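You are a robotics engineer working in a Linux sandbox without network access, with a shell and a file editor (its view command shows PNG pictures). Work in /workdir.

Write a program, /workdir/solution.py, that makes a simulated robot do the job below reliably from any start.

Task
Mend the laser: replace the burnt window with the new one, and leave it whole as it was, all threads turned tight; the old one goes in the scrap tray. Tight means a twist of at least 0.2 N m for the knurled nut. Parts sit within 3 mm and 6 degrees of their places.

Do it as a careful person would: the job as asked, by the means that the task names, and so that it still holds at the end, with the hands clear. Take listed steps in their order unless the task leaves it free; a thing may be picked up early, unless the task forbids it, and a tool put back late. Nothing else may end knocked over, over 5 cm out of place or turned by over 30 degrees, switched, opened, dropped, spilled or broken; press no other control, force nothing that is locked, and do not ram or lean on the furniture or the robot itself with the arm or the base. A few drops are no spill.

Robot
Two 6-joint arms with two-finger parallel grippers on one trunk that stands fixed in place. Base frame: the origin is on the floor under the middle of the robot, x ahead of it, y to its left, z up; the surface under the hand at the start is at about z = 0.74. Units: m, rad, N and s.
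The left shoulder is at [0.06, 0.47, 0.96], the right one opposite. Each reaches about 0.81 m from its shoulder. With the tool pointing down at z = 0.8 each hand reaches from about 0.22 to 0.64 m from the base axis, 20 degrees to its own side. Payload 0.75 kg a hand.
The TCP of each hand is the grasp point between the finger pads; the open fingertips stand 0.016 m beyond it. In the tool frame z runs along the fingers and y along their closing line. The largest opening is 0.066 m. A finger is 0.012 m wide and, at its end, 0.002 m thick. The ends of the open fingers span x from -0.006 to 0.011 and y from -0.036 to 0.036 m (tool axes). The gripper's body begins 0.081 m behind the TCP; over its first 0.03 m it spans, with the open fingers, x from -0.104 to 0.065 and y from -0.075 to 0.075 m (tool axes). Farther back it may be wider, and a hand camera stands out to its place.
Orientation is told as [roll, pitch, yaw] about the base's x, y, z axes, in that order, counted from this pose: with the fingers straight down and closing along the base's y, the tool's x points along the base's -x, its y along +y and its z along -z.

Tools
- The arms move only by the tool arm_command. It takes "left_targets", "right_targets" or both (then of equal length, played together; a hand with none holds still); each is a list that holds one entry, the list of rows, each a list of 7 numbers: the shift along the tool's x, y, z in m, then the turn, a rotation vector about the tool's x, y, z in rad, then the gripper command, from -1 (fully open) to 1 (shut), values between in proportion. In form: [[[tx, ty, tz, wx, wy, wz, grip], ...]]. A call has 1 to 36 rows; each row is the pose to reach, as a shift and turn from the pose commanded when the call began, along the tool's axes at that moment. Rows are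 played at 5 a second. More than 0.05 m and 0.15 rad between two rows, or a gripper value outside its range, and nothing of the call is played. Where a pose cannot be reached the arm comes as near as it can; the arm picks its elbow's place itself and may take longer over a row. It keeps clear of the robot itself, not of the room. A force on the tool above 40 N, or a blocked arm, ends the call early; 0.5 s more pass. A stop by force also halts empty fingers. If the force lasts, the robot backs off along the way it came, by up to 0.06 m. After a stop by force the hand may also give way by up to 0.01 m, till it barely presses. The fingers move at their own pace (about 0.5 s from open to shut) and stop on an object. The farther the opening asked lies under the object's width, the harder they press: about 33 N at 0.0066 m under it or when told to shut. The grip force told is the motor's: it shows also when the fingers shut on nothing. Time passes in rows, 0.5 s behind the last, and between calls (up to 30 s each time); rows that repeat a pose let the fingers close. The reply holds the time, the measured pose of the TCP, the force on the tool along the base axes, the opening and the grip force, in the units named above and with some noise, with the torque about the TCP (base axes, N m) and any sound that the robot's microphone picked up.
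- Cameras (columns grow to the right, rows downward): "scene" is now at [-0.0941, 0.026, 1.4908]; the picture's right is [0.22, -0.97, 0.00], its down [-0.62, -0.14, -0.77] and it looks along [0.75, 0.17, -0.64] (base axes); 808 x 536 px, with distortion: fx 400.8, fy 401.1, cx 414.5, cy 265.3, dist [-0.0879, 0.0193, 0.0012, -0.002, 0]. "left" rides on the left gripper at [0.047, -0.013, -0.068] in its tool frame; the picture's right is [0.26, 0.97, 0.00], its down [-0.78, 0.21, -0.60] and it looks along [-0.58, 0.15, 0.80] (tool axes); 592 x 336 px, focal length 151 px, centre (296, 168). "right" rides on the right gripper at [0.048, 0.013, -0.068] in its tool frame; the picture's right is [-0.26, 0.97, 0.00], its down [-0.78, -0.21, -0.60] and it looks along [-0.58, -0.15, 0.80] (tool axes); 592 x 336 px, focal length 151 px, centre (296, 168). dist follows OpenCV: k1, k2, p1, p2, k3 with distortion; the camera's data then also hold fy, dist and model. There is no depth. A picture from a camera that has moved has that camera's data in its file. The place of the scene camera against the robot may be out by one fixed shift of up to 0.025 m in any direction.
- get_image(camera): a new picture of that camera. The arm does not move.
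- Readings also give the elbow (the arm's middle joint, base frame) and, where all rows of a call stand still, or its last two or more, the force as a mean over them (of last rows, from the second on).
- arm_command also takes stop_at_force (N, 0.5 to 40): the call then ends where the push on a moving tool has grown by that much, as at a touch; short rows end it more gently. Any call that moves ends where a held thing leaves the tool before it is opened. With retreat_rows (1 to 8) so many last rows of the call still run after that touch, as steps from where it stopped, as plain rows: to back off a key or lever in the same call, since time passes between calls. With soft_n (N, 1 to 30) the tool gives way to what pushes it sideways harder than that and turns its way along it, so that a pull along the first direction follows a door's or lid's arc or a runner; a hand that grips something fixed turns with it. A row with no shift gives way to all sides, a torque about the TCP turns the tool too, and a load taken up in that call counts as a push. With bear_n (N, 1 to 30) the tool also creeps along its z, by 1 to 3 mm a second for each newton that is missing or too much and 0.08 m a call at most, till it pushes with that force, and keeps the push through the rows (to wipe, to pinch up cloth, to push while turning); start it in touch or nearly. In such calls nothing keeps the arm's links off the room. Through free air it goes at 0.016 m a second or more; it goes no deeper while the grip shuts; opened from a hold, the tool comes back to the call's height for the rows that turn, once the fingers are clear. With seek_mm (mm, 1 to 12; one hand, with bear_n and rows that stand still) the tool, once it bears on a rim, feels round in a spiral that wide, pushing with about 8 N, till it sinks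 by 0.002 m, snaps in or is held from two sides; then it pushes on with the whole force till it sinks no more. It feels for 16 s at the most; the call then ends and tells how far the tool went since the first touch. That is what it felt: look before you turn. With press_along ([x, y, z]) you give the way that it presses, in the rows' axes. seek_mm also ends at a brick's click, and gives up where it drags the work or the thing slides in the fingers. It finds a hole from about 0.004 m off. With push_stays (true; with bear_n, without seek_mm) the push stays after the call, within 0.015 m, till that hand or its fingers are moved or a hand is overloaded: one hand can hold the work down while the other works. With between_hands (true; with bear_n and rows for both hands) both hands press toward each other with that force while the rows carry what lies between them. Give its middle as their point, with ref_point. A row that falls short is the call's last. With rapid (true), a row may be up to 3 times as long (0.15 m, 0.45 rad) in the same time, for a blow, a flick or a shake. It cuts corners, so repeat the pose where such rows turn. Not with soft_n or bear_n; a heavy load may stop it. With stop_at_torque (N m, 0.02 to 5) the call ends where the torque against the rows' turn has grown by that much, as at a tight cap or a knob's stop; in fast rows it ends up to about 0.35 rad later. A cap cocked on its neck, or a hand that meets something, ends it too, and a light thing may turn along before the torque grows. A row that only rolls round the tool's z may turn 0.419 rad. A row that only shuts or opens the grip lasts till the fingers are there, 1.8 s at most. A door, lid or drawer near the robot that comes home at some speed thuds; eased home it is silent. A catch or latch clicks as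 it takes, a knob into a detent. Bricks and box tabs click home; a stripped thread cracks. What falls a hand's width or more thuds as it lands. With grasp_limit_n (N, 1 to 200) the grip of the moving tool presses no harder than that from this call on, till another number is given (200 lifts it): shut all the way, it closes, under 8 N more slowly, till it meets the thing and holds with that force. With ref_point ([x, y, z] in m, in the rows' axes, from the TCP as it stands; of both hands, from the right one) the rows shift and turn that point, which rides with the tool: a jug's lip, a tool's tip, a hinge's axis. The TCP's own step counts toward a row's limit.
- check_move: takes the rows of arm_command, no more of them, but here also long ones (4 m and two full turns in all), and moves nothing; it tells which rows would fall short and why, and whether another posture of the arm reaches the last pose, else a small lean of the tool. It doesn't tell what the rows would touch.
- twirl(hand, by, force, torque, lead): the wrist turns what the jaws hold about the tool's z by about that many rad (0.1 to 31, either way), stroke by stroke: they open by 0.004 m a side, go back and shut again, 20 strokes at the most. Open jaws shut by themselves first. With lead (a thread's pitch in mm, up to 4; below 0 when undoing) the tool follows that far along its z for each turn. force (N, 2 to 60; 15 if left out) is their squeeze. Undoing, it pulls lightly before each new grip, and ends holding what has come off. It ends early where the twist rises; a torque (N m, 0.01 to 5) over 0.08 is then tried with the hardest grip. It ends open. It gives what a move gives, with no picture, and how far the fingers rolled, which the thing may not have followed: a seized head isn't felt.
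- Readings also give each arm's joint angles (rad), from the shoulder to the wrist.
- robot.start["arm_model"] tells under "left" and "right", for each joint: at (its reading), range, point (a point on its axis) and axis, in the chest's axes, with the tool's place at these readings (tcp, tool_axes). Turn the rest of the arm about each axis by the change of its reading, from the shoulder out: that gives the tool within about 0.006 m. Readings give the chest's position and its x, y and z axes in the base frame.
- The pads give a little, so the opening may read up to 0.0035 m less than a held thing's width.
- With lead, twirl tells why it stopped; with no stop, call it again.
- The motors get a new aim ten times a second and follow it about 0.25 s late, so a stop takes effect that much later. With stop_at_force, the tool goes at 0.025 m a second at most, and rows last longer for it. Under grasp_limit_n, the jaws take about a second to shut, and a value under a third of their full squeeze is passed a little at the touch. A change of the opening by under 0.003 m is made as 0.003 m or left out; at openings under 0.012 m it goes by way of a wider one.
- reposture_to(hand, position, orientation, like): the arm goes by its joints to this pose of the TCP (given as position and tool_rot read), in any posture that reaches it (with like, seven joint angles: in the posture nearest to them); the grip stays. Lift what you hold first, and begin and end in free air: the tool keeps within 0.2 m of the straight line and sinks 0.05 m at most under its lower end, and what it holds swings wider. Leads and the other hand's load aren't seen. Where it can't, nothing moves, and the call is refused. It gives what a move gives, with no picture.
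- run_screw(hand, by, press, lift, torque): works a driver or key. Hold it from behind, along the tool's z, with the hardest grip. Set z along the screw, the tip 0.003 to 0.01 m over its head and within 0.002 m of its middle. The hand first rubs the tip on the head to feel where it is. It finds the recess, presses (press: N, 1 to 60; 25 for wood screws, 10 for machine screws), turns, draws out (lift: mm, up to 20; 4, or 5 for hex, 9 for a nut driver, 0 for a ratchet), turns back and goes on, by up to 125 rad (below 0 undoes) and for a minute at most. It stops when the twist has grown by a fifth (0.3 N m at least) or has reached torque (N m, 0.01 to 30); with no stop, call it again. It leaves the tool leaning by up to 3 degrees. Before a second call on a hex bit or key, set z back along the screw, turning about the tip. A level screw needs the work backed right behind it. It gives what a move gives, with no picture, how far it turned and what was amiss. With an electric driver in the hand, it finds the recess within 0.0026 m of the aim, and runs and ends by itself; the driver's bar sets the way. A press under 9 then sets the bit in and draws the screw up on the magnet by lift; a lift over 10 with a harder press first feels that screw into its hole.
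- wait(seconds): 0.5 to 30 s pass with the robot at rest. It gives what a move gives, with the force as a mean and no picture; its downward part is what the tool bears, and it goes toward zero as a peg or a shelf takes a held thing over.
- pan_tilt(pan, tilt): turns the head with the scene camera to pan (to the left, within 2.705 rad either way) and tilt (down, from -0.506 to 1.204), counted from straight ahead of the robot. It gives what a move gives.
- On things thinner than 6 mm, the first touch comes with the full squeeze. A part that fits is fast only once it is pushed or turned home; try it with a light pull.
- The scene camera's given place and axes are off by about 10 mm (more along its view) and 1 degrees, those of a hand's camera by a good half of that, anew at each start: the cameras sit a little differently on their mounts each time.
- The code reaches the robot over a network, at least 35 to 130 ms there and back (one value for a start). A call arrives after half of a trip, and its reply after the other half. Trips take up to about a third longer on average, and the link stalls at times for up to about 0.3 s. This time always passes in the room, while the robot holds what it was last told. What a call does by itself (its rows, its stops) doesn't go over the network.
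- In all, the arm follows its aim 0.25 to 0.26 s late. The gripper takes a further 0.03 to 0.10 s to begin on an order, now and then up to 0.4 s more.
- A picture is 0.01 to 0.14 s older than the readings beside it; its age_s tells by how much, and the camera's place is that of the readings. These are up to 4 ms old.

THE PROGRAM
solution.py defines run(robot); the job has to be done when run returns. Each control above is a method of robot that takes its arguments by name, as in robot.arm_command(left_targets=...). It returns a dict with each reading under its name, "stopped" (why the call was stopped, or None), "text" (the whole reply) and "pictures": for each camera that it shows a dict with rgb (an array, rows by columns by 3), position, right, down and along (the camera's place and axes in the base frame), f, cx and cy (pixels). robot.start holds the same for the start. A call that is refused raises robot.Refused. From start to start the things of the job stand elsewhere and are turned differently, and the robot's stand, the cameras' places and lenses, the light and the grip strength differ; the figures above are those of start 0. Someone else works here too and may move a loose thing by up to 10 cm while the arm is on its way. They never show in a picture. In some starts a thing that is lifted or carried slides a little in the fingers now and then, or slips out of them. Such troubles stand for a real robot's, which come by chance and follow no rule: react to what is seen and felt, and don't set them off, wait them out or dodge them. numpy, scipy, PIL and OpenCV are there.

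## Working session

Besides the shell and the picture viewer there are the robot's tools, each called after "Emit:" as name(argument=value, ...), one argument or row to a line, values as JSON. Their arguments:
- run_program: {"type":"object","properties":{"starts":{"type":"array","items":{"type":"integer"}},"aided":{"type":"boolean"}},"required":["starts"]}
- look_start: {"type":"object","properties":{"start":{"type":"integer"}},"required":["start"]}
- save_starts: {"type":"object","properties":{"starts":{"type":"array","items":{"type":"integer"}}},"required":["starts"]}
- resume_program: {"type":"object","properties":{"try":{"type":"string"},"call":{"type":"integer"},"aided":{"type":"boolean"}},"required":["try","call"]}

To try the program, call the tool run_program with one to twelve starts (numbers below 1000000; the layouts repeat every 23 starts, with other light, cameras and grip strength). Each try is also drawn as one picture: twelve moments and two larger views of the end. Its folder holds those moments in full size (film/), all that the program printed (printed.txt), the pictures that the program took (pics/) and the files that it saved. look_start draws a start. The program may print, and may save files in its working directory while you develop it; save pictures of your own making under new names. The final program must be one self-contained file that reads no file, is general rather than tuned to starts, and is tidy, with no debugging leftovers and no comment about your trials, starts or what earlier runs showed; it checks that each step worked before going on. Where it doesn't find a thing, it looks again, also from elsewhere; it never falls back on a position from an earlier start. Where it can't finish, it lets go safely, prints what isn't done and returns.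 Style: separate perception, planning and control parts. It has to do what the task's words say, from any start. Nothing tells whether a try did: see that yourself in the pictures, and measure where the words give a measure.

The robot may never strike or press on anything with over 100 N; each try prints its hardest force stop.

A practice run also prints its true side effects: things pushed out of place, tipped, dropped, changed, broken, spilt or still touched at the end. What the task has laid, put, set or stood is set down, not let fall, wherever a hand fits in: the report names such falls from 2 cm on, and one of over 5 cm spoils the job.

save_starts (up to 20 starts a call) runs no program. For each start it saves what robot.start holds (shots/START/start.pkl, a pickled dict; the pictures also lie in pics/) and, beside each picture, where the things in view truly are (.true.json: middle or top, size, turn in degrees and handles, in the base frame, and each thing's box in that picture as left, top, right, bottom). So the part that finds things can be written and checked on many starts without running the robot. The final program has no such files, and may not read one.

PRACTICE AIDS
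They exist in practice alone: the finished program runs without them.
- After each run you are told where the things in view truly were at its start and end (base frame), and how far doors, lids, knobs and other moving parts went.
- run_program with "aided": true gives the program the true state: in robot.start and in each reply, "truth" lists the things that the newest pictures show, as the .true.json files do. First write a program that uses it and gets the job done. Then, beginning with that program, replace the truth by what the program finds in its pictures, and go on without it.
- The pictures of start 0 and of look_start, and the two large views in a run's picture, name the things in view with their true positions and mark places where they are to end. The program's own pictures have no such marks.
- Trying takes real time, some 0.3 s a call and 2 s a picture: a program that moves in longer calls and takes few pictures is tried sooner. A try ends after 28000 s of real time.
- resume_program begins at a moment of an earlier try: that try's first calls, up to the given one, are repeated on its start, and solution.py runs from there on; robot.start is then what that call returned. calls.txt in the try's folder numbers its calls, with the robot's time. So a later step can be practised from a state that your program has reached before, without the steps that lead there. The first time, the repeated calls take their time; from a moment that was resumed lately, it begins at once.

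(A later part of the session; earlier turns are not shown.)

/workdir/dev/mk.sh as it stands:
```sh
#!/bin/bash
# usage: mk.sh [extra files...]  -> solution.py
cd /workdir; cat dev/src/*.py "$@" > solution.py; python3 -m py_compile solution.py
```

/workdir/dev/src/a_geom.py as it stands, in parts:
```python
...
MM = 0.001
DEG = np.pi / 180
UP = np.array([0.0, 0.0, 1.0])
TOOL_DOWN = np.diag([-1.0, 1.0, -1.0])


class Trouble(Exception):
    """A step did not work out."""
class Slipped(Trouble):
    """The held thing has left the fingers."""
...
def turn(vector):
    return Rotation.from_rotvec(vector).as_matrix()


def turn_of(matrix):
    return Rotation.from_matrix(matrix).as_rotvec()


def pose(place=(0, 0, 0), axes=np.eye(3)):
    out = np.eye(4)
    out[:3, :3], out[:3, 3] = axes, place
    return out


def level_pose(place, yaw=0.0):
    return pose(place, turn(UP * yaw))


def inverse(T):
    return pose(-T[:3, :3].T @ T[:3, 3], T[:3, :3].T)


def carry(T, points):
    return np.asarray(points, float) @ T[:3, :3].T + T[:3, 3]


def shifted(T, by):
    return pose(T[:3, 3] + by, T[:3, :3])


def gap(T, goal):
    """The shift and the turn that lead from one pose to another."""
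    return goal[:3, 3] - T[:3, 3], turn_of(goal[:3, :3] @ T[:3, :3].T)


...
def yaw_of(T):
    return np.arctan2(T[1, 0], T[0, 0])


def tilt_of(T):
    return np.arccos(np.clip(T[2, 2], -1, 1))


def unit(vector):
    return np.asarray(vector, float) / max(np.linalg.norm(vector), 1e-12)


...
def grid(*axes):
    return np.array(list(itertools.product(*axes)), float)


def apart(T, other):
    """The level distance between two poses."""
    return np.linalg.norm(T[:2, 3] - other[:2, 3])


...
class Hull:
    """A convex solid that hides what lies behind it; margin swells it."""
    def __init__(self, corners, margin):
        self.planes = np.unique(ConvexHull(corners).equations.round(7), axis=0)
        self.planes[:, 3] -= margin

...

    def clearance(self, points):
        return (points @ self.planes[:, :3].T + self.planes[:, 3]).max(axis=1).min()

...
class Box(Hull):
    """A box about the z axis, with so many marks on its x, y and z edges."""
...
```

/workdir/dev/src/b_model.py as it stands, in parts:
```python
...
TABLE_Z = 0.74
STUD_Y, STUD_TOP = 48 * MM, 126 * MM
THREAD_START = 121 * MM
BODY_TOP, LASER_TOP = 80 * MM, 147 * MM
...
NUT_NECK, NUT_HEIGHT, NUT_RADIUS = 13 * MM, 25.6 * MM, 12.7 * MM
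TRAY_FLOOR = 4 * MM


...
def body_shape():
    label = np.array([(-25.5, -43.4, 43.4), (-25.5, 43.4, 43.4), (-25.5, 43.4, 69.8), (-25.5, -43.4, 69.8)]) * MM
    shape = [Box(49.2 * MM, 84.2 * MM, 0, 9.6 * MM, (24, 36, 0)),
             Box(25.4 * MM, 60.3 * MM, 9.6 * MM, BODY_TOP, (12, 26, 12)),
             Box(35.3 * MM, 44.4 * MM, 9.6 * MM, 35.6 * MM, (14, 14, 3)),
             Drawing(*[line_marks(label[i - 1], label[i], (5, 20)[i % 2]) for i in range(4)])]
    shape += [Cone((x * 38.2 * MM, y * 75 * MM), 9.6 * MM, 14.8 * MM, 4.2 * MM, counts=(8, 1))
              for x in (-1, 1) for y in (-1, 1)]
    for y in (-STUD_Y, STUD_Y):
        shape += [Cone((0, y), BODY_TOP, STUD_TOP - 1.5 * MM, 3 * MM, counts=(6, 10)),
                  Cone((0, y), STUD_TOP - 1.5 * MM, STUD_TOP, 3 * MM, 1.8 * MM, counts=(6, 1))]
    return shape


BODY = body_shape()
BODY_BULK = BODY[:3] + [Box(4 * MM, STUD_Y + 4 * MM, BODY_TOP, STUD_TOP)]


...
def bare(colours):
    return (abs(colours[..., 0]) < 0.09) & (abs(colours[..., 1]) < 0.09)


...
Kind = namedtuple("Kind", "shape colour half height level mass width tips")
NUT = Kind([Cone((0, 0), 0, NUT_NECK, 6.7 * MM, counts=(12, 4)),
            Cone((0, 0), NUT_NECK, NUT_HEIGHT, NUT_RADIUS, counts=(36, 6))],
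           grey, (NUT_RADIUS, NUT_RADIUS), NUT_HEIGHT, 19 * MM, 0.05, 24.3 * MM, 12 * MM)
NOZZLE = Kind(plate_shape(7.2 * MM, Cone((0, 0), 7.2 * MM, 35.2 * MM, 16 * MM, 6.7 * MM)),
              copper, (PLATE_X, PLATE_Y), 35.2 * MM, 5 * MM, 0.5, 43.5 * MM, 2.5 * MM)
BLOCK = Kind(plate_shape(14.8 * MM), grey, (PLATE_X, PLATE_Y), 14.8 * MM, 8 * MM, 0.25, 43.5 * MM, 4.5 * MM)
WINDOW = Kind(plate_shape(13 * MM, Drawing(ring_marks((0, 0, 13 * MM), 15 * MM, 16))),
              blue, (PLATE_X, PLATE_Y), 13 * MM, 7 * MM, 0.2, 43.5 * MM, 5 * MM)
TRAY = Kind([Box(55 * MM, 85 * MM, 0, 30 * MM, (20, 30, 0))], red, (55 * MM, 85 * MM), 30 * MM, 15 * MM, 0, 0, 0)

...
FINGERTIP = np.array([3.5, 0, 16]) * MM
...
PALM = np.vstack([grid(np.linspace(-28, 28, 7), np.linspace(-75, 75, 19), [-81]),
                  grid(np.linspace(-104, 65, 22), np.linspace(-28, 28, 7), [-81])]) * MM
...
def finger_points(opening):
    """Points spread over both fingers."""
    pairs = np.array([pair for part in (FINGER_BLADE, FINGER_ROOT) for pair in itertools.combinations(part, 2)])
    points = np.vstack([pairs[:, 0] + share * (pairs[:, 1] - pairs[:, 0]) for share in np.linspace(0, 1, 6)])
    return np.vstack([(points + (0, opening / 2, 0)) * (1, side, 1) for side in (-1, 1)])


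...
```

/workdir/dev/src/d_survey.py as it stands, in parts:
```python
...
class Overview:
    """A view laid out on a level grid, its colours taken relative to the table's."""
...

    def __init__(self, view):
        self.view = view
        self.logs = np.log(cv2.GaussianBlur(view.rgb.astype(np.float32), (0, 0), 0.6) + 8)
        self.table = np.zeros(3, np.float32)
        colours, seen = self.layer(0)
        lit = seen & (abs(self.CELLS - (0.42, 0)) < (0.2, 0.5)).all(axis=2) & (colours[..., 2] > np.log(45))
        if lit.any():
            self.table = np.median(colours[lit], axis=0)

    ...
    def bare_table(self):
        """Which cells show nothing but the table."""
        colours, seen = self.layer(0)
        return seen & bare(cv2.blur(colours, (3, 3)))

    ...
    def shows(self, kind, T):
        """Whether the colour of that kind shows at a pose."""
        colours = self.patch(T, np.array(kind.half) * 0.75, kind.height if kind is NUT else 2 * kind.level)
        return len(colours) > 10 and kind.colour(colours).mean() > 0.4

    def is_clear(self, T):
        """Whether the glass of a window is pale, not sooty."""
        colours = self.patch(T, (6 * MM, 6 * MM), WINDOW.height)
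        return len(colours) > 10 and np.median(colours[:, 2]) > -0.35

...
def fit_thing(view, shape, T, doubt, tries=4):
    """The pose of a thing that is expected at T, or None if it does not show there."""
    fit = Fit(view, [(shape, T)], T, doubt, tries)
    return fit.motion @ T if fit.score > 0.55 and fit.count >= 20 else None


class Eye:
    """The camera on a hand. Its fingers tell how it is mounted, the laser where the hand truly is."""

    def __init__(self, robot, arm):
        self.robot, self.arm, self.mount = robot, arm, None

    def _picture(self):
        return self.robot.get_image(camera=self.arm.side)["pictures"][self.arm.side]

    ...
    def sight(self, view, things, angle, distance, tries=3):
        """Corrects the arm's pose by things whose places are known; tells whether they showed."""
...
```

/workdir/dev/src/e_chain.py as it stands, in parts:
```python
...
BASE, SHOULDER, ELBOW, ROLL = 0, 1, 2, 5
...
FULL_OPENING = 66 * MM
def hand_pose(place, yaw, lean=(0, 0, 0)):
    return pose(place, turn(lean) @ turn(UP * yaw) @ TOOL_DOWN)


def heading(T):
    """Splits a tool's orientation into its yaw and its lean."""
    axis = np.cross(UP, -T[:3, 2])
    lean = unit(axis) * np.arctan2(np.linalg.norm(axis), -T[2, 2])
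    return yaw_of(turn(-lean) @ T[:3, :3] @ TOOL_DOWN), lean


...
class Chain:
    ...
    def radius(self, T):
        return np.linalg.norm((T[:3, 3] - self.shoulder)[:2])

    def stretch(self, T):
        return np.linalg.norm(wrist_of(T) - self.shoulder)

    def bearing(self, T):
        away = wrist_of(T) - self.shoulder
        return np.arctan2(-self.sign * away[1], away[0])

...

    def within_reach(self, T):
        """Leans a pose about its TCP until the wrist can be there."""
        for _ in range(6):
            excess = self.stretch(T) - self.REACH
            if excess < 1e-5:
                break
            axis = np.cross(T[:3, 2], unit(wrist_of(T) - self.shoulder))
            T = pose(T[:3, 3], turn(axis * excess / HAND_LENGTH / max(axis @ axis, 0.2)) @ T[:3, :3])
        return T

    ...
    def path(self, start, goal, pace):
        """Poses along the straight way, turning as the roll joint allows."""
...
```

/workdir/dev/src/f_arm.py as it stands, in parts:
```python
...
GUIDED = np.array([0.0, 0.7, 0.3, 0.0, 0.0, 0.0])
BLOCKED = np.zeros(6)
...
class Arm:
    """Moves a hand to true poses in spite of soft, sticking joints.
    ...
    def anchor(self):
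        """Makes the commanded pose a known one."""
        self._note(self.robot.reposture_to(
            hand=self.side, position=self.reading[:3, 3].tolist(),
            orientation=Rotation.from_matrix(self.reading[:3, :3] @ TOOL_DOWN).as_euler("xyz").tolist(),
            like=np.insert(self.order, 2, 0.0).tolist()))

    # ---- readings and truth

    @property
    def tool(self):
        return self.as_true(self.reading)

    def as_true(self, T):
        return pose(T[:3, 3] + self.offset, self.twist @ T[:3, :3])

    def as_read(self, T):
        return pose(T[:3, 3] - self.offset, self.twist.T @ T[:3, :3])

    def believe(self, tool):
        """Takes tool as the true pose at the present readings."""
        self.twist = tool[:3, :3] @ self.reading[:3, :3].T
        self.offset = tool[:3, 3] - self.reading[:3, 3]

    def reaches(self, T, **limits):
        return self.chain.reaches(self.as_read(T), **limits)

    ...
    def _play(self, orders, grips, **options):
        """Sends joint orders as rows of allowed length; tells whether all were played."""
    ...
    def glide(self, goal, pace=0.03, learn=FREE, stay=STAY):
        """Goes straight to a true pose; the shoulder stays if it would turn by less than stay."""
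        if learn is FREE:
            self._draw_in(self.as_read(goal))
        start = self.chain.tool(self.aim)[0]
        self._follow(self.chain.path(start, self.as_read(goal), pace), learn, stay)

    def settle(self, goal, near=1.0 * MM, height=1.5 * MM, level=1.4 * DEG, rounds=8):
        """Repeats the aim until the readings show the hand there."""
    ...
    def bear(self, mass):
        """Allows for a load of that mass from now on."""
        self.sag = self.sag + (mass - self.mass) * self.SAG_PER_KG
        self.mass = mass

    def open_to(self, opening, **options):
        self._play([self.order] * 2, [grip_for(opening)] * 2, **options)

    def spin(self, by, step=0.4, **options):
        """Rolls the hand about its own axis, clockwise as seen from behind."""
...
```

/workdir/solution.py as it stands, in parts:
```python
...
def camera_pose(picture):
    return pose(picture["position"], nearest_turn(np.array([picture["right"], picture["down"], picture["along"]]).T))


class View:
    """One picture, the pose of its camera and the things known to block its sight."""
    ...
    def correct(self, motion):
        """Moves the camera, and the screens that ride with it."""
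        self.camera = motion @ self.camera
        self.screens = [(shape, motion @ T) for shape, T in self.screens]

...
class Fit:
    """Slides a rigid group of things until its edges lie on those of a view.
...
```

View /tmp/m.png

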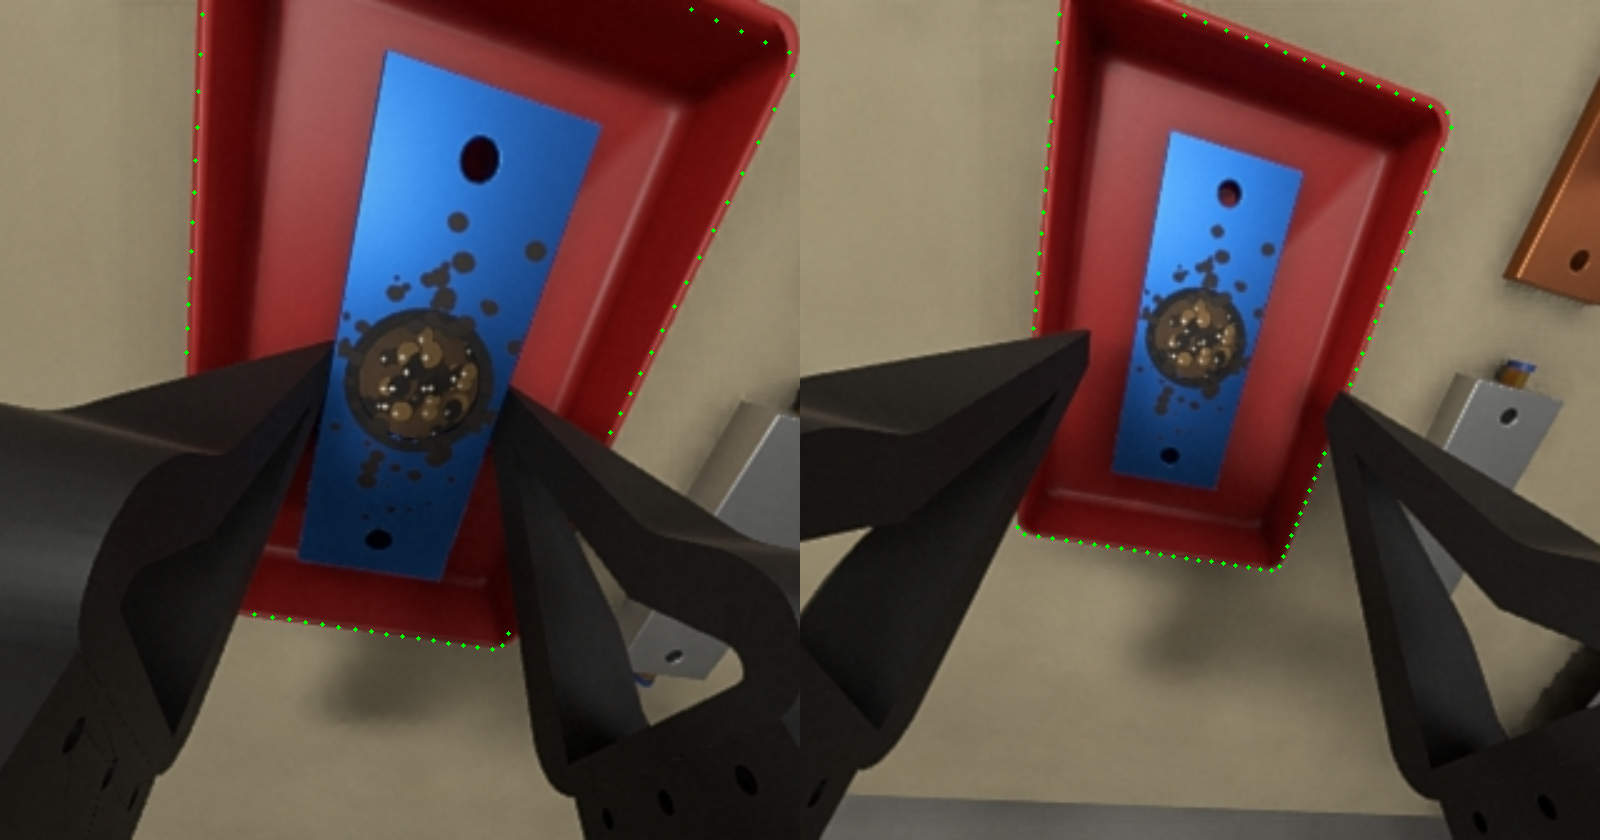

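```bash
cd /workdir; python3 - <<'E'
p='dev/src/b_model.py'; s=open(p).read()
s=s.replace("TRAY = Kind([Box(55 * MM, 85 * MM, 0, 30 * MM, (20, 30, 0))], red, (55 * MM, 85 * MM), 30 * MM, 15 * MM, 0, 0, 0)",
"TRAY = Kind([Box(57 * MM, 87 * MM, 0, 30 * MM, (20, 30, 0))], red, (57 * MM, 87 * MM), 30 * MM, 15 * MM, 0, 0, 0)\n"
"TRAY_WALLS = [Hull(grid(xs, ys, (0, 30)) * MM, 0) for side in (-1, 1) for xs, ys in\n"
"              (((50 * side, 57 * side), (-87, 87)), ((-57, 57), (80 * side, 87 * side)))]")
s=s.replace("13 * MM), 15 * MM, 16)","13 * MM), 14.5 * MM, 16)")
s=s.replace('''BODY_BULK = BODY[:3] + [Box(4 * MM, STUD_Y + 4 * MM, BODY_TOP, STUD_TOP)]
''','''BODY_BULK = BODY[:3] + [Box(4 * MM, STUD_Y + 4 * MM, BODY_TOP, STUD_TOP)]
''')
s=s.replace("TRAY_FLOOR = 4 * MM\n","BASE_HALF = (49.2 * MM, 84.2 * MM)\nTRAY_FLOOR = 4 * MM\n").replace("Box(49.2 * MM, 84.2 * MM, 0, 9.6 * MM","Box(*BASE_HALF, 0, 9.6 * MM")
open(p,'w').write(s)

p='dev/src/a_geom.py'; s=open(p).read()
s=s.replace('''    def clearance(self, points):''','''    def swollen(self, margin):
        return Hull(self.corners, margin)

    def clearance(self, points):''')
s=s.replace('''        self.planes = np.unique(''','''        self.corners = corners
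        self.planes = np.unique(''')
open(p,'w').write(s)

p='dev/src/e_chain.py'; s=open(p).read()
s=s.replace('''    def within_reach(self, T):
        """Leans a pose about its TCP until the wrist can be there."""
        for _ in range(6):
            excess = self.stretch(T) - self.REACH''','''    def within_reach(self, T, stretch=REACH):
        """Leans a pose about its TCP until the wrist can be there."""
        for _ in range(6):
            excess = self.stretch(T) - stretch''')
open(p,'w').write(s)

p='dev/src/f_arm.py'; s=open(p).read()
s=s.replace('''    def as_true(self, T):''','''    @property
    def aimed(self):
        return self.as_true(self.chain.tool(self.aim)[0])

    @property
    def twisting(self):
        """The clockwise torque that the hand puts on what it holds."""
        return -float(self.torque @ self.reading[:3, 2])

    def as_true(self, T):''')
open(p,'w').write(s)

p='dev/src/d_survey.py'; s=open(p).read()
s=s.replace('''class Eye:''','''def find_part(view, part, others):
    """Searches a whole view for a loose part; others are the solids known to be elsewhere."""
    view.screens += [([solid.swollen(5 * MM) for solid in shape], T) for shape, T in others]
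    overview, kind = Overview(view), part.kind
    guesses = overview.search(kind)
    if part.pose is not None:
        guesses.sort(key=lambda guess: apart(guess, part.pose))
    for guess in guesses:
        if kind is not NUT and part.pose is not None and guess[:3, 0] @ part.pose[:3, 0] < 0:
            guess = guess @ HALF_TURN
        found = fit_thing(view, kind.shape, guess, [0.01, 0.01, 0.001 if kind is NUT else 0.08, 6 * MM, 6 * MM, 2 * MM])
        if found is not None and (kind is not WINDOW or overview.is_clear(found) == part.clean):
            return level_pose((*found[:2, 3], TABLE_Z), yaw_of(found))
    return None


class Scout:
    """The scene camera, set right by the laser."""

    def __init__(self, robot):
        self.robot, self.error = robot, np.eye(4)

    def view(self):
        picture = self.robot.get_image(camera="scene")["pictures"]["scene"]
        return View(picture, self.error @ camera_pose(picture))

    def find_laser(self, things, seat):
        """The pose of the whole laser, given in its own frame with the seat of its nozzle."""
        for pan in (0.0, 0.3, -0.3):
            self.robot.pan_tilt(pan=pan, tilt=0.82)
            view = self.view()
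            for guess in Overview(view).search(NOZZLE, seat[2, 3]):
                guess = guess @ inverse(seat)
                fit = Fit(view, [(shape, guess @ T) for shape, T in things], guess,
                          [0.01, 0.01, 0.06, 10 * MM, 7 * MM, 10 * MM], 6)
                if fit.score > 0.58:
                    seen = fit.motion @ guess
                    laser = level_pose((*seen[:2, 3], TABLE_Z), yaw_of(seen))
                    self.error = laser @ inverse(seen) @ self.error
                    return laser
        raise Trouble("the laser is not in sight")


class Eye:''')
open(p,'w').write(s)
p='dev/src/a_geom.py'; s=open(p).read()
s=s.replace("TOOL_DOWN = np.diag([-1.0, 1.0, -1.0])\n","TOOL_DOWN = np.diag([-1.0, 1.0, -1.0])\nHALF_TURN = np.diag([-1.0, -1.0, 1.0, 1.0])\n")
open(p,'w').write(s)
E
cat > dev/src/e_plan.py <<'E'
# ======================================================================
# Planning: what lies where, how to grip it and where to put it
# ======================================================================

# The tool's pose as seen from the middle of the pads' hold on a nut.
FROM_PADS = pose((0, 0, -9 * MM))
NUT_PADS = NUT.tips + FINGERTIP[2] + FROM_PADS[2, 3]


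def plate_grip(kind, way, lean=0.25, cant=0.0, along=0.0):
    """The tool's pose on a plate, gripped across; way +1 leans the wrist toward the plate's +y."""
    return hand_pose((0, along, kind.tips), way * np.pi / 2, (-way * lean, cant, 0)) @ pose(-FINGERTIP)


def nut_grip(yaw, lean=0.0):
    return level_pose((0, 0, NUT_PADS), yaw) @ hand_pose((0, 0, 0), 0, (0, lean, 0)) @ FROM_PADS


def stroke_pose(arm, place, way):
    """The tool's pose on a nut whose underside is at place, ready for a half turn; way +1 is clockwise.

    Where the arm cannot hold the hand upright, it leans about the pads.
    """
    pads = place + UP * NUT_PADS
    yaw = way * np.pi / 2 - arm.chain.sign * arm.chain.bearing(hand_pose(pads, 0))
    T = hand_pose(pads, yaw) @ FROM_PADS
    for _ in range(3):
        T = pose(pads, arm.as_true(arm.chain.within_reach(arm.as_read(T), 0.597))[:3, :3]) @ FROM_PADS
    return T


def opening_for(kind):
    """How far the fingers open to come down around a part."""
    return kind.width + 20 * MM


class Part:
    """A loose thing: pose is where it was last seen, seated whether it is on the studs."""

    def __init__(self, name, kind, seat=(0, 0, 0), seated=False, clean=False):
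        self.name, self.kind, self.seat, self.seated, self.clean = name, kind, pose(seat), seated, clean
        self.pose, self.half_turns = None, 0
        self.half = np.add(kind.half, (0, 11 * MM if kind is BLOCK else 0))
        self.bulk = TRAY_WALLS if kind is TRAY else [Box(*self.half, 0, kind.height)]


class Bench:
    """What is known of the things on the table."""

    NEAREST = 0.295
    CLEARANCE = 5 * MM

    def __init__(self):
        self.tray = Part("scrap tray", TRAY)
        self.new = Part("new window", WINDOW, (0, 0, BODY_TOP), clean=True)
        self.burnt = Part("burnt window", WINDOW, (0, 0, BODY_TOP), seated=True)
        self.block = Part("air jet block", BLOCK, (0, 0, 93 * MM), seated=True)
        self.nozzle = Part("nozzle", NOZZLE, (0, 0, 107.8 * MM), seated=True)
        self.nuts = [Part("left nut", NUT, (0, STUD_Y, 115 * MM), seated=True),
                     Part("right nut", NUT, (0, -STUD_Y, 115 * MM), seated=True)]
        self.parts = [self.tray, self.new, self.burnt, self.block, self.nozzle, *self.nuts]
        self.bare = None
        self.place_laser(np.eye(4))

    def place_laser(self, laser):
        self.laser = laser
        for part in self.parts:
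            if part.seated:
                part.pose = self.seat(part)

    def seat(self, part):
        return self.laser @ part.seat

    def seat_for(self, part, grip, arm):
        """The seat of a plate, turned end for end if the wrist would else lie on the far side."""
        return min((self.seat(part), self.seat(part) @ HALF_TURN), key=lambda P: arm.chain.stretch(P @ grip))

    @property
    def top(self):
        return TABLE_Z + (LASER_TOP if self.nozzle.seated else STUD_TOP)

    def _others(self, *parts):
        return [part for part in self.parts if part.pose is not None and part not in parts]

    def laser_things(self, *without):
        return [(BODY, self.laser)] + [(p.kind.shape, p.pose) for p in self._others(*without) if p.seated]

    def solids(self, *without):
        return [(BODY_BULK, self.laser)] + [(p.bulk, p.pose) for p in self._others(*without)]

    def in_tray(self, part):
        return part.pose is not None and all(abs(carry(inverse(self.tray.pose), part.pose[:3, 3])[:2]) < (0.04, 0.06))

    def hand_fits(self, arm, T, part, stretch=0.588):
        """Whether the open hand can be at T, touching nothing but the part."""
        fingers, palm = carry(T, finger_points(opening_for(part.kind))), carry(T, PALM)
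        if palm[:, 2].min() < TABLE_Z + 0.025 or fingers[:, 2].min() < TABLE_Z or not arm.reaches(T, stretch=stretch):
            return False
        points = np.vstack([fingers, palm])
        return all(solid.clearance(carry(inverse(P), points)) > self.CLEARANCE
                   for shape, P in self.solids(part) for solid in shape)

    def grips(self, arm, part, P):
        """The tool's possible poses in the frame of a part that lies at P, the easiest first."""
        if part.kind is NUT:
            easy = arm.chain.sign * np.pi / 2 - yaw_of(P)
            options = [(abs(swing) + 20 * abs(lean), nut_grip(easy + swing, lean))
                       for swing in np.arange(-3, 3.1, 0.5) for lean in (0, 0.2, -0.2, 0.4, -0.4)]
        else:
            easy = arm.chain.sign * np.sign(P[1, 1])
            options = [(abs(lean - 0.25) + 5 * abs(cant) + 12 * abs(along) + 0.2 * (way != easy),
                        plate_grip(part.kind, way, lean, cant, along))
                       for way in (1, -1) for lean in (0.25, 0.1, 0.4, 0.55, 0, -0.15, -0.3, -0.45)
                       for cant in (0, 0.1, -0.1) for along in (0, 0.018, -0.018, 0.034, -0.034)
                       if not along or part.kind is not NOZZLE]
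        options.sort(key=lambda option: option[0])
        return (grip for _, grip in options if self.hand_fits(arm, P @ grip, part))

    @staticmethod
    def suits_laser(part, grip):
        """Whether a part that is held so can be put on the studs."""
        if part.kind is NUT:
            return tilt_of(grip @ pose(axes=TOOL_DOWN)) < 0.1
        lean = (grip[:3, :3].T @ -UP)[:2]
        return -0.45 < lean[0] < -0.15 and abs(lean[1]) < 0.08 and abs(grip[1, 3]) < 0.018

    def _room(self, part):
        """For each cell of an Overview, how far the bare table reaches around it."""
        free = self.bare.copy()
        for half, T in [(BASE_HALF, self.laser)] + [(p.half, p.pose) for p in self._others(part)]:
            free &= (abs((Overview.CELLS - T[:2, 3]) @ T[:2, :2]) > half).any(axis=2)
        return cv2.distanceTransform(free.astype(np.uint8), cv2.DIST_L2, 5) * Overview.STEP

    def spots(self, arm, part, grip, shared=False):
        """Poses on the bare table at which an arm can put a part down, the best first.

        Shared ones lie between the arms. The others keep to the arm's own side,
        to leave the middle free.
        """
        room = self._room(part)
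        places = grid(np.arange(self.NEAREST, self.laser[0, 3] + 0.02, 0.01), np.arange(-0.5, 0.5, 0.01))
        own, other = (np.linalg.norm(places * (1, side) - arm.chain.shoulder[:2], axis=1) for side in (1, -1))
        cost = 4 * np.maximum(own - 0.5, 0) + 4 * np.maximum(0.32 - own, 0)
        if shared:
            cost += 3 * np.maximum(other - 0.5, 0)
        else:
            cost += 3 * np.maximum(0.69 - other, 0) + 0.3 * np.linalg.norm(places - self.laser[:2, 3], axis=1)
        outline = grid(np.linspace(-1, 1, 3), np.linspace(-1, 1, 7)) * part.half
        easy = arm.chain.sign * np.pi / 2 - heading(grip)[0]
        options = []
        for swing in np.arange(-3, 5) * np.pi / 4:
            covered = places[:, None] + outline @ turn(UP * (easy + swing))[:2, :2].T
            least = room[tuple(np.round((covered - Overview.CORNER) / Overview.STEP).astype(int).T)].min(axis=0)
            total = cost + 0.12 * abs(swing) - 6 * np.minimum(least, 0.045)
            usable = (least > 0.022) & (own < (0.53 if part.kind is NOZZLE else 0.62))
            options += [(total[i], i, easy + swing) for i in np.flatnonzero(usable)]
        for _, i, yaw in sorted(options)[:600]:
            spot = level_pose((*places[i], TABLE_Z), yaw)
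            if self.hand_fits(arm, spot @ grip, part):
                yield spot


E
cat > dev/src/g_hand.py <<'E'
# ======================================================================
# Control: what a hand does with the parts
# ======================================================================

class Hand:
    """An arm with its camera; load is the part in its fingers, hold that part's pose in the tool frame."""

    HEADROOM = 28 * MM
    STROKE = 3.1
    STROKE_OPENING = 38 * MM
    TIGHT, TIGHT_ENOUGH = 0.43, 0.3

    def __init__(self, robot, side, bench):
        self.arm, self.bench = Arm(robot, side), bench
        self.eye, self.sign = Eye(robot, self.arm), self.arm.chain.sign
        self.load, self.hold = None, np.eye(4)

    # ---- getting about

    def _go(self, goal, pace=0.01, **limits):
        self.arm.glide(goal, pace)
        return self.arm.settle(goal, **limits)

    def _aloft(self, T):
        """The pose, raised so that the hand and its load clear everything on the table."""
        lowest = (T @ self.hold)[2, 3] if self.load else T[2, 3] - FINGERTIP[2] - 8 * MM
        return shifted(T, UP * max(self.bench.top + self.HEADROOM - lowest, 0))

    def rise(self):
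        start = shifted(self.arm.aimed, UP * (self.arm.tool[2, 3] - self.arm.aimed[2, 3]))
        way = self._aloft(start)[2, 3] - start[2, 3]
        if way > 0.045:
            self.arm.glide(shifted(start, UP * 0.025), 0.008)
        if way > 0.008:
            self.arm.glide(shifted(start, UP * way), 0.02)

    def travel(self, goal):
        """Goes up, over and down to a pose."""
        if apart(self.arm.tool, goal) > 0.02 or np.linalg.norm(gap(self.arm.tool, goal)[1]) > 0.3:
            self.rise()
            self.arm.glide(self._aloft(goal))
        if abs(self.arm.aimed[2, 3] - goal[2, 3]) > MM or apart(self.arm.aimed, goal) > MM:
            self.arm.glide(goal, 0.02)

    def rest(self):
        """Goes aside, out of the other arm's way and of the scene camera's sight."""
        place = (0.29, self.sign * 0.42, 1.05)
        goal = pose(place, self.arm.aimed[:3, :3]) if self.load else hand_pose(place, 0)
        if apart(self.arm.tool, goal) > 0.03:
            self.travel(goal)

    # ---- looking

    def calibrate(self):
        self.arm.open_to(FULL_OPENING)
        for x, y, yaw in ((0.32, 0.25, 0), (0.33, 0.38, 0), (0.3, 0.2, 0.8), (0.3, 0.3, -0.8)):
            self.travel(hand_pose((x, self.sign * y, TABLE_Z + 0.12), self.sign * yaw, (0, 0.25, 0)))
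            if self.eye.calibrate():
                return
        raise Trouble("a hand's camera does not show its fingers")

    def lookout(self, T, swing=0.0):
        """A pose from which the camera has a free sight of the place of T."""
        away = (T[:3, 3] - self.arm.chain.shoulder)[:2]
        place = self.arm.chain.shoulder[:2] + unit(away) * np.clip(np.linalg.norm(away), 0.3, 0.59)
        return hand_pose((*place, TABLE_Z + 0.215), np.arctan2(away[1], away[0]) + self.sign * np.pi / 2 + swing)

    def get_bearings(self):
        """Learns how the readings differ from the truth, from two sightings of the laser that agree."""
        arm, nozzle, beliefs = self.arm, self.bench.nozzle, []
        for swing in (0, 0.6, -0.6, 1.1, -1.1, 0.3):
            self.travel(self.lookout(self.bench.laser, self.sign * swing))
            view = self.eye.view()
            for seen in Overview(view).search(NOZZLE, nozzle.seat[2, 3], 1):
                if apart(seen, nozzle.pose) < 0.07:
                    shift = pose(nozzle.pose[:3, 3] - seen[:3, 3])
                    arm.believe(shift @ arm.tool)
                    view.correct(shift)
            if self.eye.sight(view, self.bench.laser_things(), 0.05, 0.009, tries=10):
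                belief = pose(arm.offset, arm.twist)
                misses = (gap(belief, other) for other in beliefs)
                if any(np.linalg.norm(shift) < 6 * MM and np.linalg.norm(spin) < 2 * DEG for shift, spin in misses):
                    return
                beliefs.append(belief)
        raise Trouble("a hand's camera does not find the laser")

    def _check_hold(self, view):
        """Measures how the load sits in the fingers."""
        kind, tool = self.load.kind, self.arm.tool
        if abs(self.arm.opening - kind.width) > 4 * MM:
            raise Slipped("it is not in the fingers")
        doubt = np.array([0.03, 0.02, 0.001, 2 * MM, 2 * MM, 3 * MM] if kind is NUT else
                         [0.06, 0.015, 0.015, MM, 3 * MM, 3 * MM])
        for widening in (1, 3):
            seen = fit_thing(view, kind.shape, tool @ self.hold, doubt * widening, 4 * widening)
            if seen is not None:
                self.hold = inverse(tool) @ seen
                view.screens.append((kind.shape, seen))
                return view
        raise Trouble("it does not show between the fingers")

    def _sight(self, angle=0.012, distance=2.5 * MM, without=None):
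        """Corrects the hand's pose by the laser, and measures the hold on its load."""
        view = self._check_hold(self.eye.view()) if self.load else self.eye.view()
        things = self.bench.laser_things(self.load, without)
        if not any(self.eye.sight(view, things, angle * widening, distance * widening, 3 * widening) for widening in (1, 2)):
            raise Trouble("the laser does not show under the hand")
        return view

    def _find(self, part, distance, angle):
        """Measures the pose of a part near where it was last seen."""
        view = self.eye.view()
        if self.load:
            self._check_hold(view)
        view.screens += self.bench.laser_things(part)
        doubt = [0.01, 0.01, 0.001] if part.kind is NUT else [0.01, 0.01, angle] if part.kind is TRAY else [0.04, 0.04, angle]
        seen = fit_thing(view, part.kind.shape, part.pose, doubt + [distance, distance, 3 * MM], 8)
        if seen is None or not (part.kind is TRAY or Overview(view).shows(part.kind, seen)):
            raise Trouble(f"the {part.name} is not where it was")
        part.pose = seen

    def sees_seated(self, part):
        """Whether a part sits in its place on the laser, or a nut at least on its stud."""
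        seat = self.bench.seat(part)
        guess = shifted(seat, UP * 3 * MM * (part.kind is NUT))
        self.travel(self._aloft(self._over(part)))
        view = self.eye.view()
        view.screens += [(part.kind.shape, guess)]
        self.eye.sight(view, self.bench.laser_things(part), 0.012, 3 * MM)
        view.screens.pop()
        seen = fit_thing(view, part.kind.shape, guess, [0.02, 0.02, 0.005, MM, MM, 4 * MM])
        return (seen is not None and Overview(view).shows(part.kind, seen) and apart(seen, seat) < 4 * MM
                and abs(seen[2, 3] - guess[2, 3]) < (7 if part.kind is NUT else 4) * MM and tilt_of(seen) < 5 * DEG)

    def _over(self, part):
        """The tool's pose on a part in its seat."""
        if part.kind is NUT:
            return stroke_pose(self.arm, self.bench.seat(part)[:3, 3], -1)
        return self.bench.seat(part) @ plate_grip(part.kind, self.sign)

    # ---- gripping and letting go

    def _grip(self, part, goal):
        """Shuts the fingers on a part, at the right height and on nothing else."""
        arm = self.arm
        for _ in range(3):
            self._go(goal, 0.005, height=MM)
            if abs(arm.tool[2, 3] - goal[2, 3]) < 2 * MM and apart(arm.tool, goal) < 4 * MM:
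                arm.open_to(0)
                if abs(arm.opening - part.kind.width) < 2.5 * MM and abs(arm.tool[2, 3] - goal[2, 3]) < 2.3 * MM:
                    self.load, self.hold = part, inverse(arm.tool) @ part.pose
                    arm.bear(part.kind.mass)
                    return
                too_wide = arm.opening > part.kind.width + 2.5 * MM
                arm.open_to(opening_for(part.kind))
                goal = shifted(goal, UP * 1.5 * MM * too_wide)
            arm.glide(shifted(goal, UP * 0.012), 0.005)
        raise Trouble(f"the fingers do not get a hold of the {part.name}")

    def let_go(self, opening=FULL_OPENING):
        self.load = None
        self.arm.open_to(opening)
        self.arm.bear(0)

    def holds(self):
        return self.load is not None and abs(self.arm.opening - self.load.kind.width) < 4 * MM

    def _carrying(self, P):
        """The tool's pose that puts the load at P."""
        return P @ inverse(self.hold)

    def _touch_down(self, goal):
        """Sinks past a pose until the load is stopped; tells how far over it that is."""
        for depth in np.arange(3, 16, 3) * MM:
            self.arm.glide(shifted(goal, -UP * depth), 0.003, BLOCKED)
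            above = self.arm.tool[2, 3] - goal[2, 3]
            if above + depth > (3.5 if depth > 4 * MM else 7) * MM:
                break
        return above

    # ---- on the table

    def pick(self, part, grip):
        self.arm.open_to(opening_for(part.kind))
        self.travel(shifted(part.pose @ grip, UP * 0.08))
        expected = part.pose
        self._find(part, 10 * MM, 0.08)
        if apart(part.pose, expected) > 0.02:
            raise Trouble(f"the {part.name} has been moved")
        self._go(shifted(part.pose @ grip, UP * 0.03), near=3 * MM, height=4 * MM)
        self._find(part, 3 * MM, 0.02)
        self._grip(part, part.pose @ grip)
        self.arm.glide(shifted(self.arm.tool, UP * 0.02), 0.005)
        self._check_hold(self.eye.view())
        part.pose = None

    def lay(self, spot):
        """Sets the load down at a pose, lets go and sees that it stays there."""
        part, arm = self.load, self.arm
        self.travel(shifted(self._carrying(spot), UP * 0.03))
        self._check_hold(self.eye.view())
        self._go(shifted(self._carrying(spot), UP * 0.01), near=3 * MM, height=4 * MM)
        if self._touch_down(self._carrying(spot)) > 8 * MM:
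            raise Trouble(f"something lies under the {part.name}")
        part.pose, goal = pose((*(arm.tool @ self.hold)[:2, 3], spot[2, 3]), spot[:3, :3]), self._carrying(spot)
        self.let_go(opening_for(part.kind) - 5 * MM)
        arm.glide(shifted(goal, UP * 0.045), 0.008)
        self._find(part, 5 * MM, 0.04)

    def lay_in_tray(self):
        tray, grip = self.bench.tray, inverse(self.hold)

        def spot():
            middle = level_pose((*tray.pose[:2, 3], TABLE_Z + TRAY_FLOOR), yaw_of(tray.pose))
            for P in sorted((middle, middle @ HALF_TURN), key=lambda P: self.arm.chain.stretch(P @ grip)):
                if self.arm.reaches(P @ grip, stretch=0.6):
                    return P
            raise Trouble("the scrap tray is out of reach")
        self.travel(shifted(self._carrying(spot()), UP * 0.055))
        self._find(tray, 8 * MM, 0.05)
        self.lay(spot())

    # ---- plates on the studs

    def lift_off(self, part):
        """Takes a plate off the studs."""
        arm, goal = self.arm, self._over(part)
        arm.open_to(FULL_OPENING)
        self.travel(self._aloft(goal))
        self._sight(0.025, 5 * MM)
        self._go(shifted(goal, UP * 0.022), near=2 * MM, height=3 * MM)
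        if not Overview(self._sight()).shows(part.kind, part.pose):
            raise Trouble(f"the {part.name} is not on the laser")
        self._grip(part, goal)
        self._check_hold(self.eye.view())
        self.slide_off()

    def slide_off(self):
        """Draws the held plate straight up until it is clear of the studs."""
        part, arm = self.load, self.arm
        P = arm.tool @ self.hold
        seat = self.bench.seat_for(part, inverse(self.hold), arm)
        clear, height, steps = TABLE_Z + STUD_TOP + 8 * MM, P[2, 3], 0
        while P[2, 3] < clear:
            height, steps = min(height + 0.01, P[2, 3] + 0.016), steps + 1
            if steps > 12:
                raise Trouble(f"the {part.name} sticks on the studs")
            arm.glide(self._carrying(shifted(seat, UP * (height - seat[2, 3]))), 0.003, GUIDED)
            P = arm.tool @ self.hold
            if P[2, 3] >= clear:
                self._check_hold(self.eye.view())
                P = arm.tool @ self.hold
        part.seated, part.pose = False, None

    def _line_up(self, goal_at):
        """Brings the load just over the studs; goal_at gives the tool's pose for a height of its underside."""
        self.travel(self._aloft(goal_at(STUD_TOP + 0.024)))
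        self._go(goal_at(STUD_TOP + 0.024), near=4 * MM, height=7 * MM)
        self._sight(0.02, 4 * MM)
        self._go(goal_at(STUD_TOP + 0.012), 0.005, near=2 * MM, height=3 * MM)
        self._sight()
        for _ in range(3):
            self._go(goal_at(STUD_TOP + 0.006), 0.005, near=0.8 * MM, height=2.5 * MM)
            self._sight(0.008, 1.2 * MM)
            if apart(self.arm.tool @ self.hold, goal_at(STUD_TOP) @ self.hold) < 1.3 * MM:
                break

    def put_on(self):
        """Threads the held plate onto the studs and lowers it into its seat."""
        part, arm = self.load, self.arm
        seat = self.bench.seat_for(part, inverse(self.hold), arm)

        def goal_at(height):
            return self._carrying(shifted(seat, UP * (height - part.seat[2, 3])))
        self._line_up(goal_at)
        for height in STUD_TOP - np.array([5, 9, 13]) * MM:
            arm.glide(goal_at(height), 0.003, GUIDED)
            self._check_hold(self.eye.view())
            P = arm.tool @ self.hold
            threaded = P[2, 3] < TABLE_Z + STUD_TOP - 3.5 * MM
            if threaded or tilt_of(P) > 4 * DEG:
                break
        if not threaded or tilt_of(P) > 5 * DEG:
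            raise Trouble(f"the {part.name} does not go onto the studs")
        for height in np.arange(P[2, 3] - TABLE_Z - 8 * MM, part.seat[2, 3] + 2 * MM, -8 * MM):
            arm.glide(goal_at(height), 0.003, GUIDED)
            if arm.tool[2, 3] > goal_at(height)[2, 3] + 9 * MM:
                raise Trouble(f"the {part.name} sticks on the studs")
        self._check_hold(self.eye.view())
        goal = goal_at(part.seat[2, 3])
        if self._touch_down(goal) > 4 * MM:
            raise Trouble(f"the {part.name} does not go down to its seat")
        part.seated, part.pose = True, seat
        self.let_go()
        arm.glide(shifted(goal, UP * 0.025), 0.008)
        if not self.sees_seated(part):
            raise Trouble(f"the {part.name} does not sit right")

    # ---- nuts on the studs

    def _on_nut(self, nut, way):
        """The tool's pose for a stroke on a nut, which rises half a millimetre with each half turn."""
        return stroke_pose(self.arm, self.bench.seat(nut)[:3, 3] + UP * min(nut.half_turns, 10) * 0.5 * MM, way)

    def _come_over(self, nut, way):
        self.arm.open_to(50 * MM)
        self.travel(self._aloft(self._on_nut(nut, way)))
        self._sight(0.02, 4 * MM)
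        self._go(shifted(self._on_nut(nut, way), UP * 0.025), near=2 * MM, height=3 * MM)
        self._sight()
        self._go(self._on_nut(nut, way), 0.006)

    def _bite(self, nut, way):
        """Shuts the fingers on a nut for the next stroke."""
        self.arm.settle(self._on_nut(nut, way), 1.5 * MM, 2.2 * MM, rounds=5)
        self.arm.open_to(0)
        if abs(self.arm.opening - NUT.width) > 3 * MM:
            raise Trouble(f"the fingers miss the {nut.name}")

    def _comes_free(self):
        """Pulls lightly on the gripped nut; tells whether it follows."""
        arm = self.arm
        start = shifted(arm.aimed, UP * (arm.tool[2, 3] - arm.aimed[2, 3]))
        for lift, least in ((7 * MM, 3 * MM), (14 * MM, 9 * MM)):
            arm.glide(shifted(start, UP * lift), 0.004, BLOCKED, 0)
            if arm.tool[2, 3] - start[2, 3] < least:
                arm.glide(start, 0.005, BLOCKED, 0)
                return False
        return True

    def unscrew(self, nut):
        arm = self.arm
        self._come_over(nut, -1)
        for _ in range(24):
            self._bite(nut, -1)
            arm.spin(-self.STROKE)
            nut.half_turns += 1
            if nut.half_turns > 8 and self._comes_free():
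                self.load, self.hold = nut, inverse(nut_grip(0))
                arm.glide(shifted(arm.aimed, UP * 0.025), 0.005, GUIDED)
                self._check_hold(self.eye.view())
                nut.seated, nut.pose = False, None
                return
            arm.open_to(self.STROKE_OPENING)
            arm.spin(self.STROKE)
        raise Trouble(f"the {nut.name} does not come off")

    def start_nut(self):
        """Sets the held nut on its stud and gives it the first half turn."""
        nut, arm = self.load, self.arm
        stud = self.bench.seat(nut)[:3, 3] - UP * nut.seat[2, 3]

        def goal_at(height):
            T = stroke_pose(arm, stud + UP * height, 1)
            return shifted(T, stud + UP * height - (T @ self.hold)[:3, 3])
        self._line_up(goal_at)
        self._touch_down(goal_at(THREAD_START))
        arm.spin(self.STROKE, 0.2)
        self._check_hold(self.eye.view())
        if (arm.tool @ self.hold)[2, 3] > TABLE_Z + THREAD_START + 3 * MM:
            raise Trouble(f"the {nut.name} does not go onto its stud")
        nut.seated, nut.pose, nut.half_turns = True, self.bench.seat(nut), 12
        self.let_go(self.STROKE_OPENING)
        arm.spin(-self.STROKE)

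    def _twist_home(self):
        """Turns a nut that has met resistance on in small steps; tells whether it got tight."""
        twists = [0.0]
        while len(twists) < 20 and twists[-1] < self.TIGHT:
            self.arm.spin(0.05)
            twists.append(self.arm.twisting)
            if len(twists) > 6 and twists[-1] < twists[-6] + 0.04:
                break
        return twists[-1] > self.TIGHT_ENOUGH

    def tighten(self, nut):
        arm = self.arm
        if apart(arm.tool, nut.pose) > 8 * MM or arm.tool[2, 3] > self._on_nut(nut, 1)[2, 3] + 0.01:
            self._come_over(nut, 1)
        for _ in range(24):
            self._bite(nut, 1)
            start = arm.aim[ROLL]
            tight = not arm.spin(self.STROKE, 0.2, stop_at_torque=0.15) and self._twist_home()
            nut.half_turns = 0 if tight else max(nut.half_turns - 1, 0)
            arm.open_to(50 * MM if tight else self.STROKE_OPENING)
            if tight:
                return self._check_nut(nut)
            arm.spin(-abs(arm.aim[ROLL] - start))
        raise Trouble(f"the {nut.name} does not get tight")

    def _check_nut(self, nut):
        """Sees that a tight nut is right down on the nozzle."""
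        self.arm.glide(shifted(self.arm.aimed, UP * 0.025), 0.008)
        view = self._sight(without=nut)
        seen = fit_thing(view, NUT.shape, nut.pose, [0.01, 0.01, 0.001, 0.7 * MM, 0.7 * MM, 3 * MM])
        if seen is None or seen[2, 3] > nut.pose[2, 3] + 3.5 * MM:
            raise Trouble(f"the {nut.name} is not down on the nozzle")


E
cat > dev/src/h_job.py <<'E'
# ======================================================================
# The job
# ======================================================================

class Job:
    """Takes the steps in their order, and takes one again when it has not worked out."""

    TRIES = 6

    def __init__(self, robot):
        self.robot, self.bench, self.scout = robot, Bench(), Scout(robot)
        self.hands = [Hand(robot, side, self.bench) for side in ("left", "right")]
        bench = self.bench
        self.steps = [(f"take off the {part.name}", self.take_off, part) for part in (*bench.nuts, bench.nozzle, bench.block)]
        self.steps += [("put the burnt window into the scrap tray", self.scrap, bench.burnt)]
        self.steps += [(f"put on the {part.name}", self.put_on, part) for part in (bench.new, bench.block, bench.nozzle)]
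        self.steps += [(f"screw the {nut.name} tight", self.screw_on, nut) for nut in bench.nuts]
        self.steps += [("leave the burnt window in the scrap tray", self.check_scrap, bench.burnt)]

    def run(self):
        try:
            self.prepare()
            while self.steps:
                self.persist(*self.steps[0][1:])
                self.steps.pop(0)
            print("The laser is mended, and the burnt window lies in the scrap tray.")
        except (Trouble, self.robot.Refused) as trouble:
            print(f"Stopped: {trouble}. Not done: " + "; ".join(step[0] for step in self.steps) + ".")
        for hand in self.hands:
            self.clear_away(hand)

    # ---- knowing where things are

    def prepare(self):
        bench = self.bench
        for hand in self.hands:
            hand.arm.anchor()
            hand.rest()
        bench.place_laser(self.scout.find_laser(bench.laser_things(), bench.nozzle.seat))
        first = self.fitter(bench.nozzle)
        for hand in sorted(self.hands, key=lambda hand: hand is first):
            hand.calibrate()
            self.alone(hand).get_bearings()
        shift = pose((*-first.arm.offset[:2], 0))
        bench.place_laser(shift @ bench.laser)
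        self.scout.error = shift @ self.scout.error
        for hand in self.hands:
            hand.arm.believe(shift @ hand.arm.tool)
        for part in (bench.tray, bench.new):
            self.search(part)

    def survey(self):
        for hand in self.hands:
            hand.rest()
        view = self.scout.view()
        self.bench.bare = Overview(view).bare_table()
        return view

    def views(self):
        """Views of the table: the scene camera's, then those of the empty hands from above."""
        yield self.survey()
        for hand in self.hands:
            for x, y in ((0.36, 0.12), (0.52, 0.16), (0.4, 0.38)) if not hand.load else ():
                self.alone(hand).travel(shifted(hand.lookout(pose((x, hand.sign * y, 0))), UP * 0.06))
                yield hand.eye.view()

    def search(self, part):
        bench = self.bench
        for view in self.views():
            found = find_part(view, part, bench.solids(part, bench.tray))
            if found is not None:
                part.pose = found
                if part is not bench.tray and bench.in_tray(part):
                    part.pose = shifted(found, UP * TRAY_FLOOR)
                return
        raise Trouble(f"the {part.name} is nowhere to be seen")

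    # ---- who does what

    def fitter(self, part):
        """The hand that is nearest to a part's seat."""
        return min(self.hands, key=lambda hand: hand.arm.chain.radius(self.bench.seat(part)) - 0.02 * hand.sign)

    def alone(self, hand):
        for other in self.hands:
            if other is not hand:
                other.rest()
        return hand

    def holder(self, part):
        return next((hand for hand in self.hands if hand.load is part), None)

    def laser_grip(self, hand, part, P):
        """A grip on a part at P with which the hand can also put it on the studs."""
        return next((grip for grip in self.bench.grips(hand.arm, part, P) if self.bench.suits_laser(part, grip)), None)

    def pick_anyhow(self, part):
        for hand in sorted(self.hands, key=lambda hand: hand.arm.chain.radius(part.pose)):
            for grip in self.bench.grips(hand.arm, part, part.pose):
                self.alone(hand).pick(part, grip)
                return hand
        raise Trouble(f"no hand can get at the {part.name}")

    def park(self, hand):
        """Sets a hand's load down where the hand that fits it can take it."""
        part = hand.load
        fitter = self.fitter(part)
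        for spot in self.bench.spots(hand.arm, part, inverse(hand.hold), shared=fitter is not hand):
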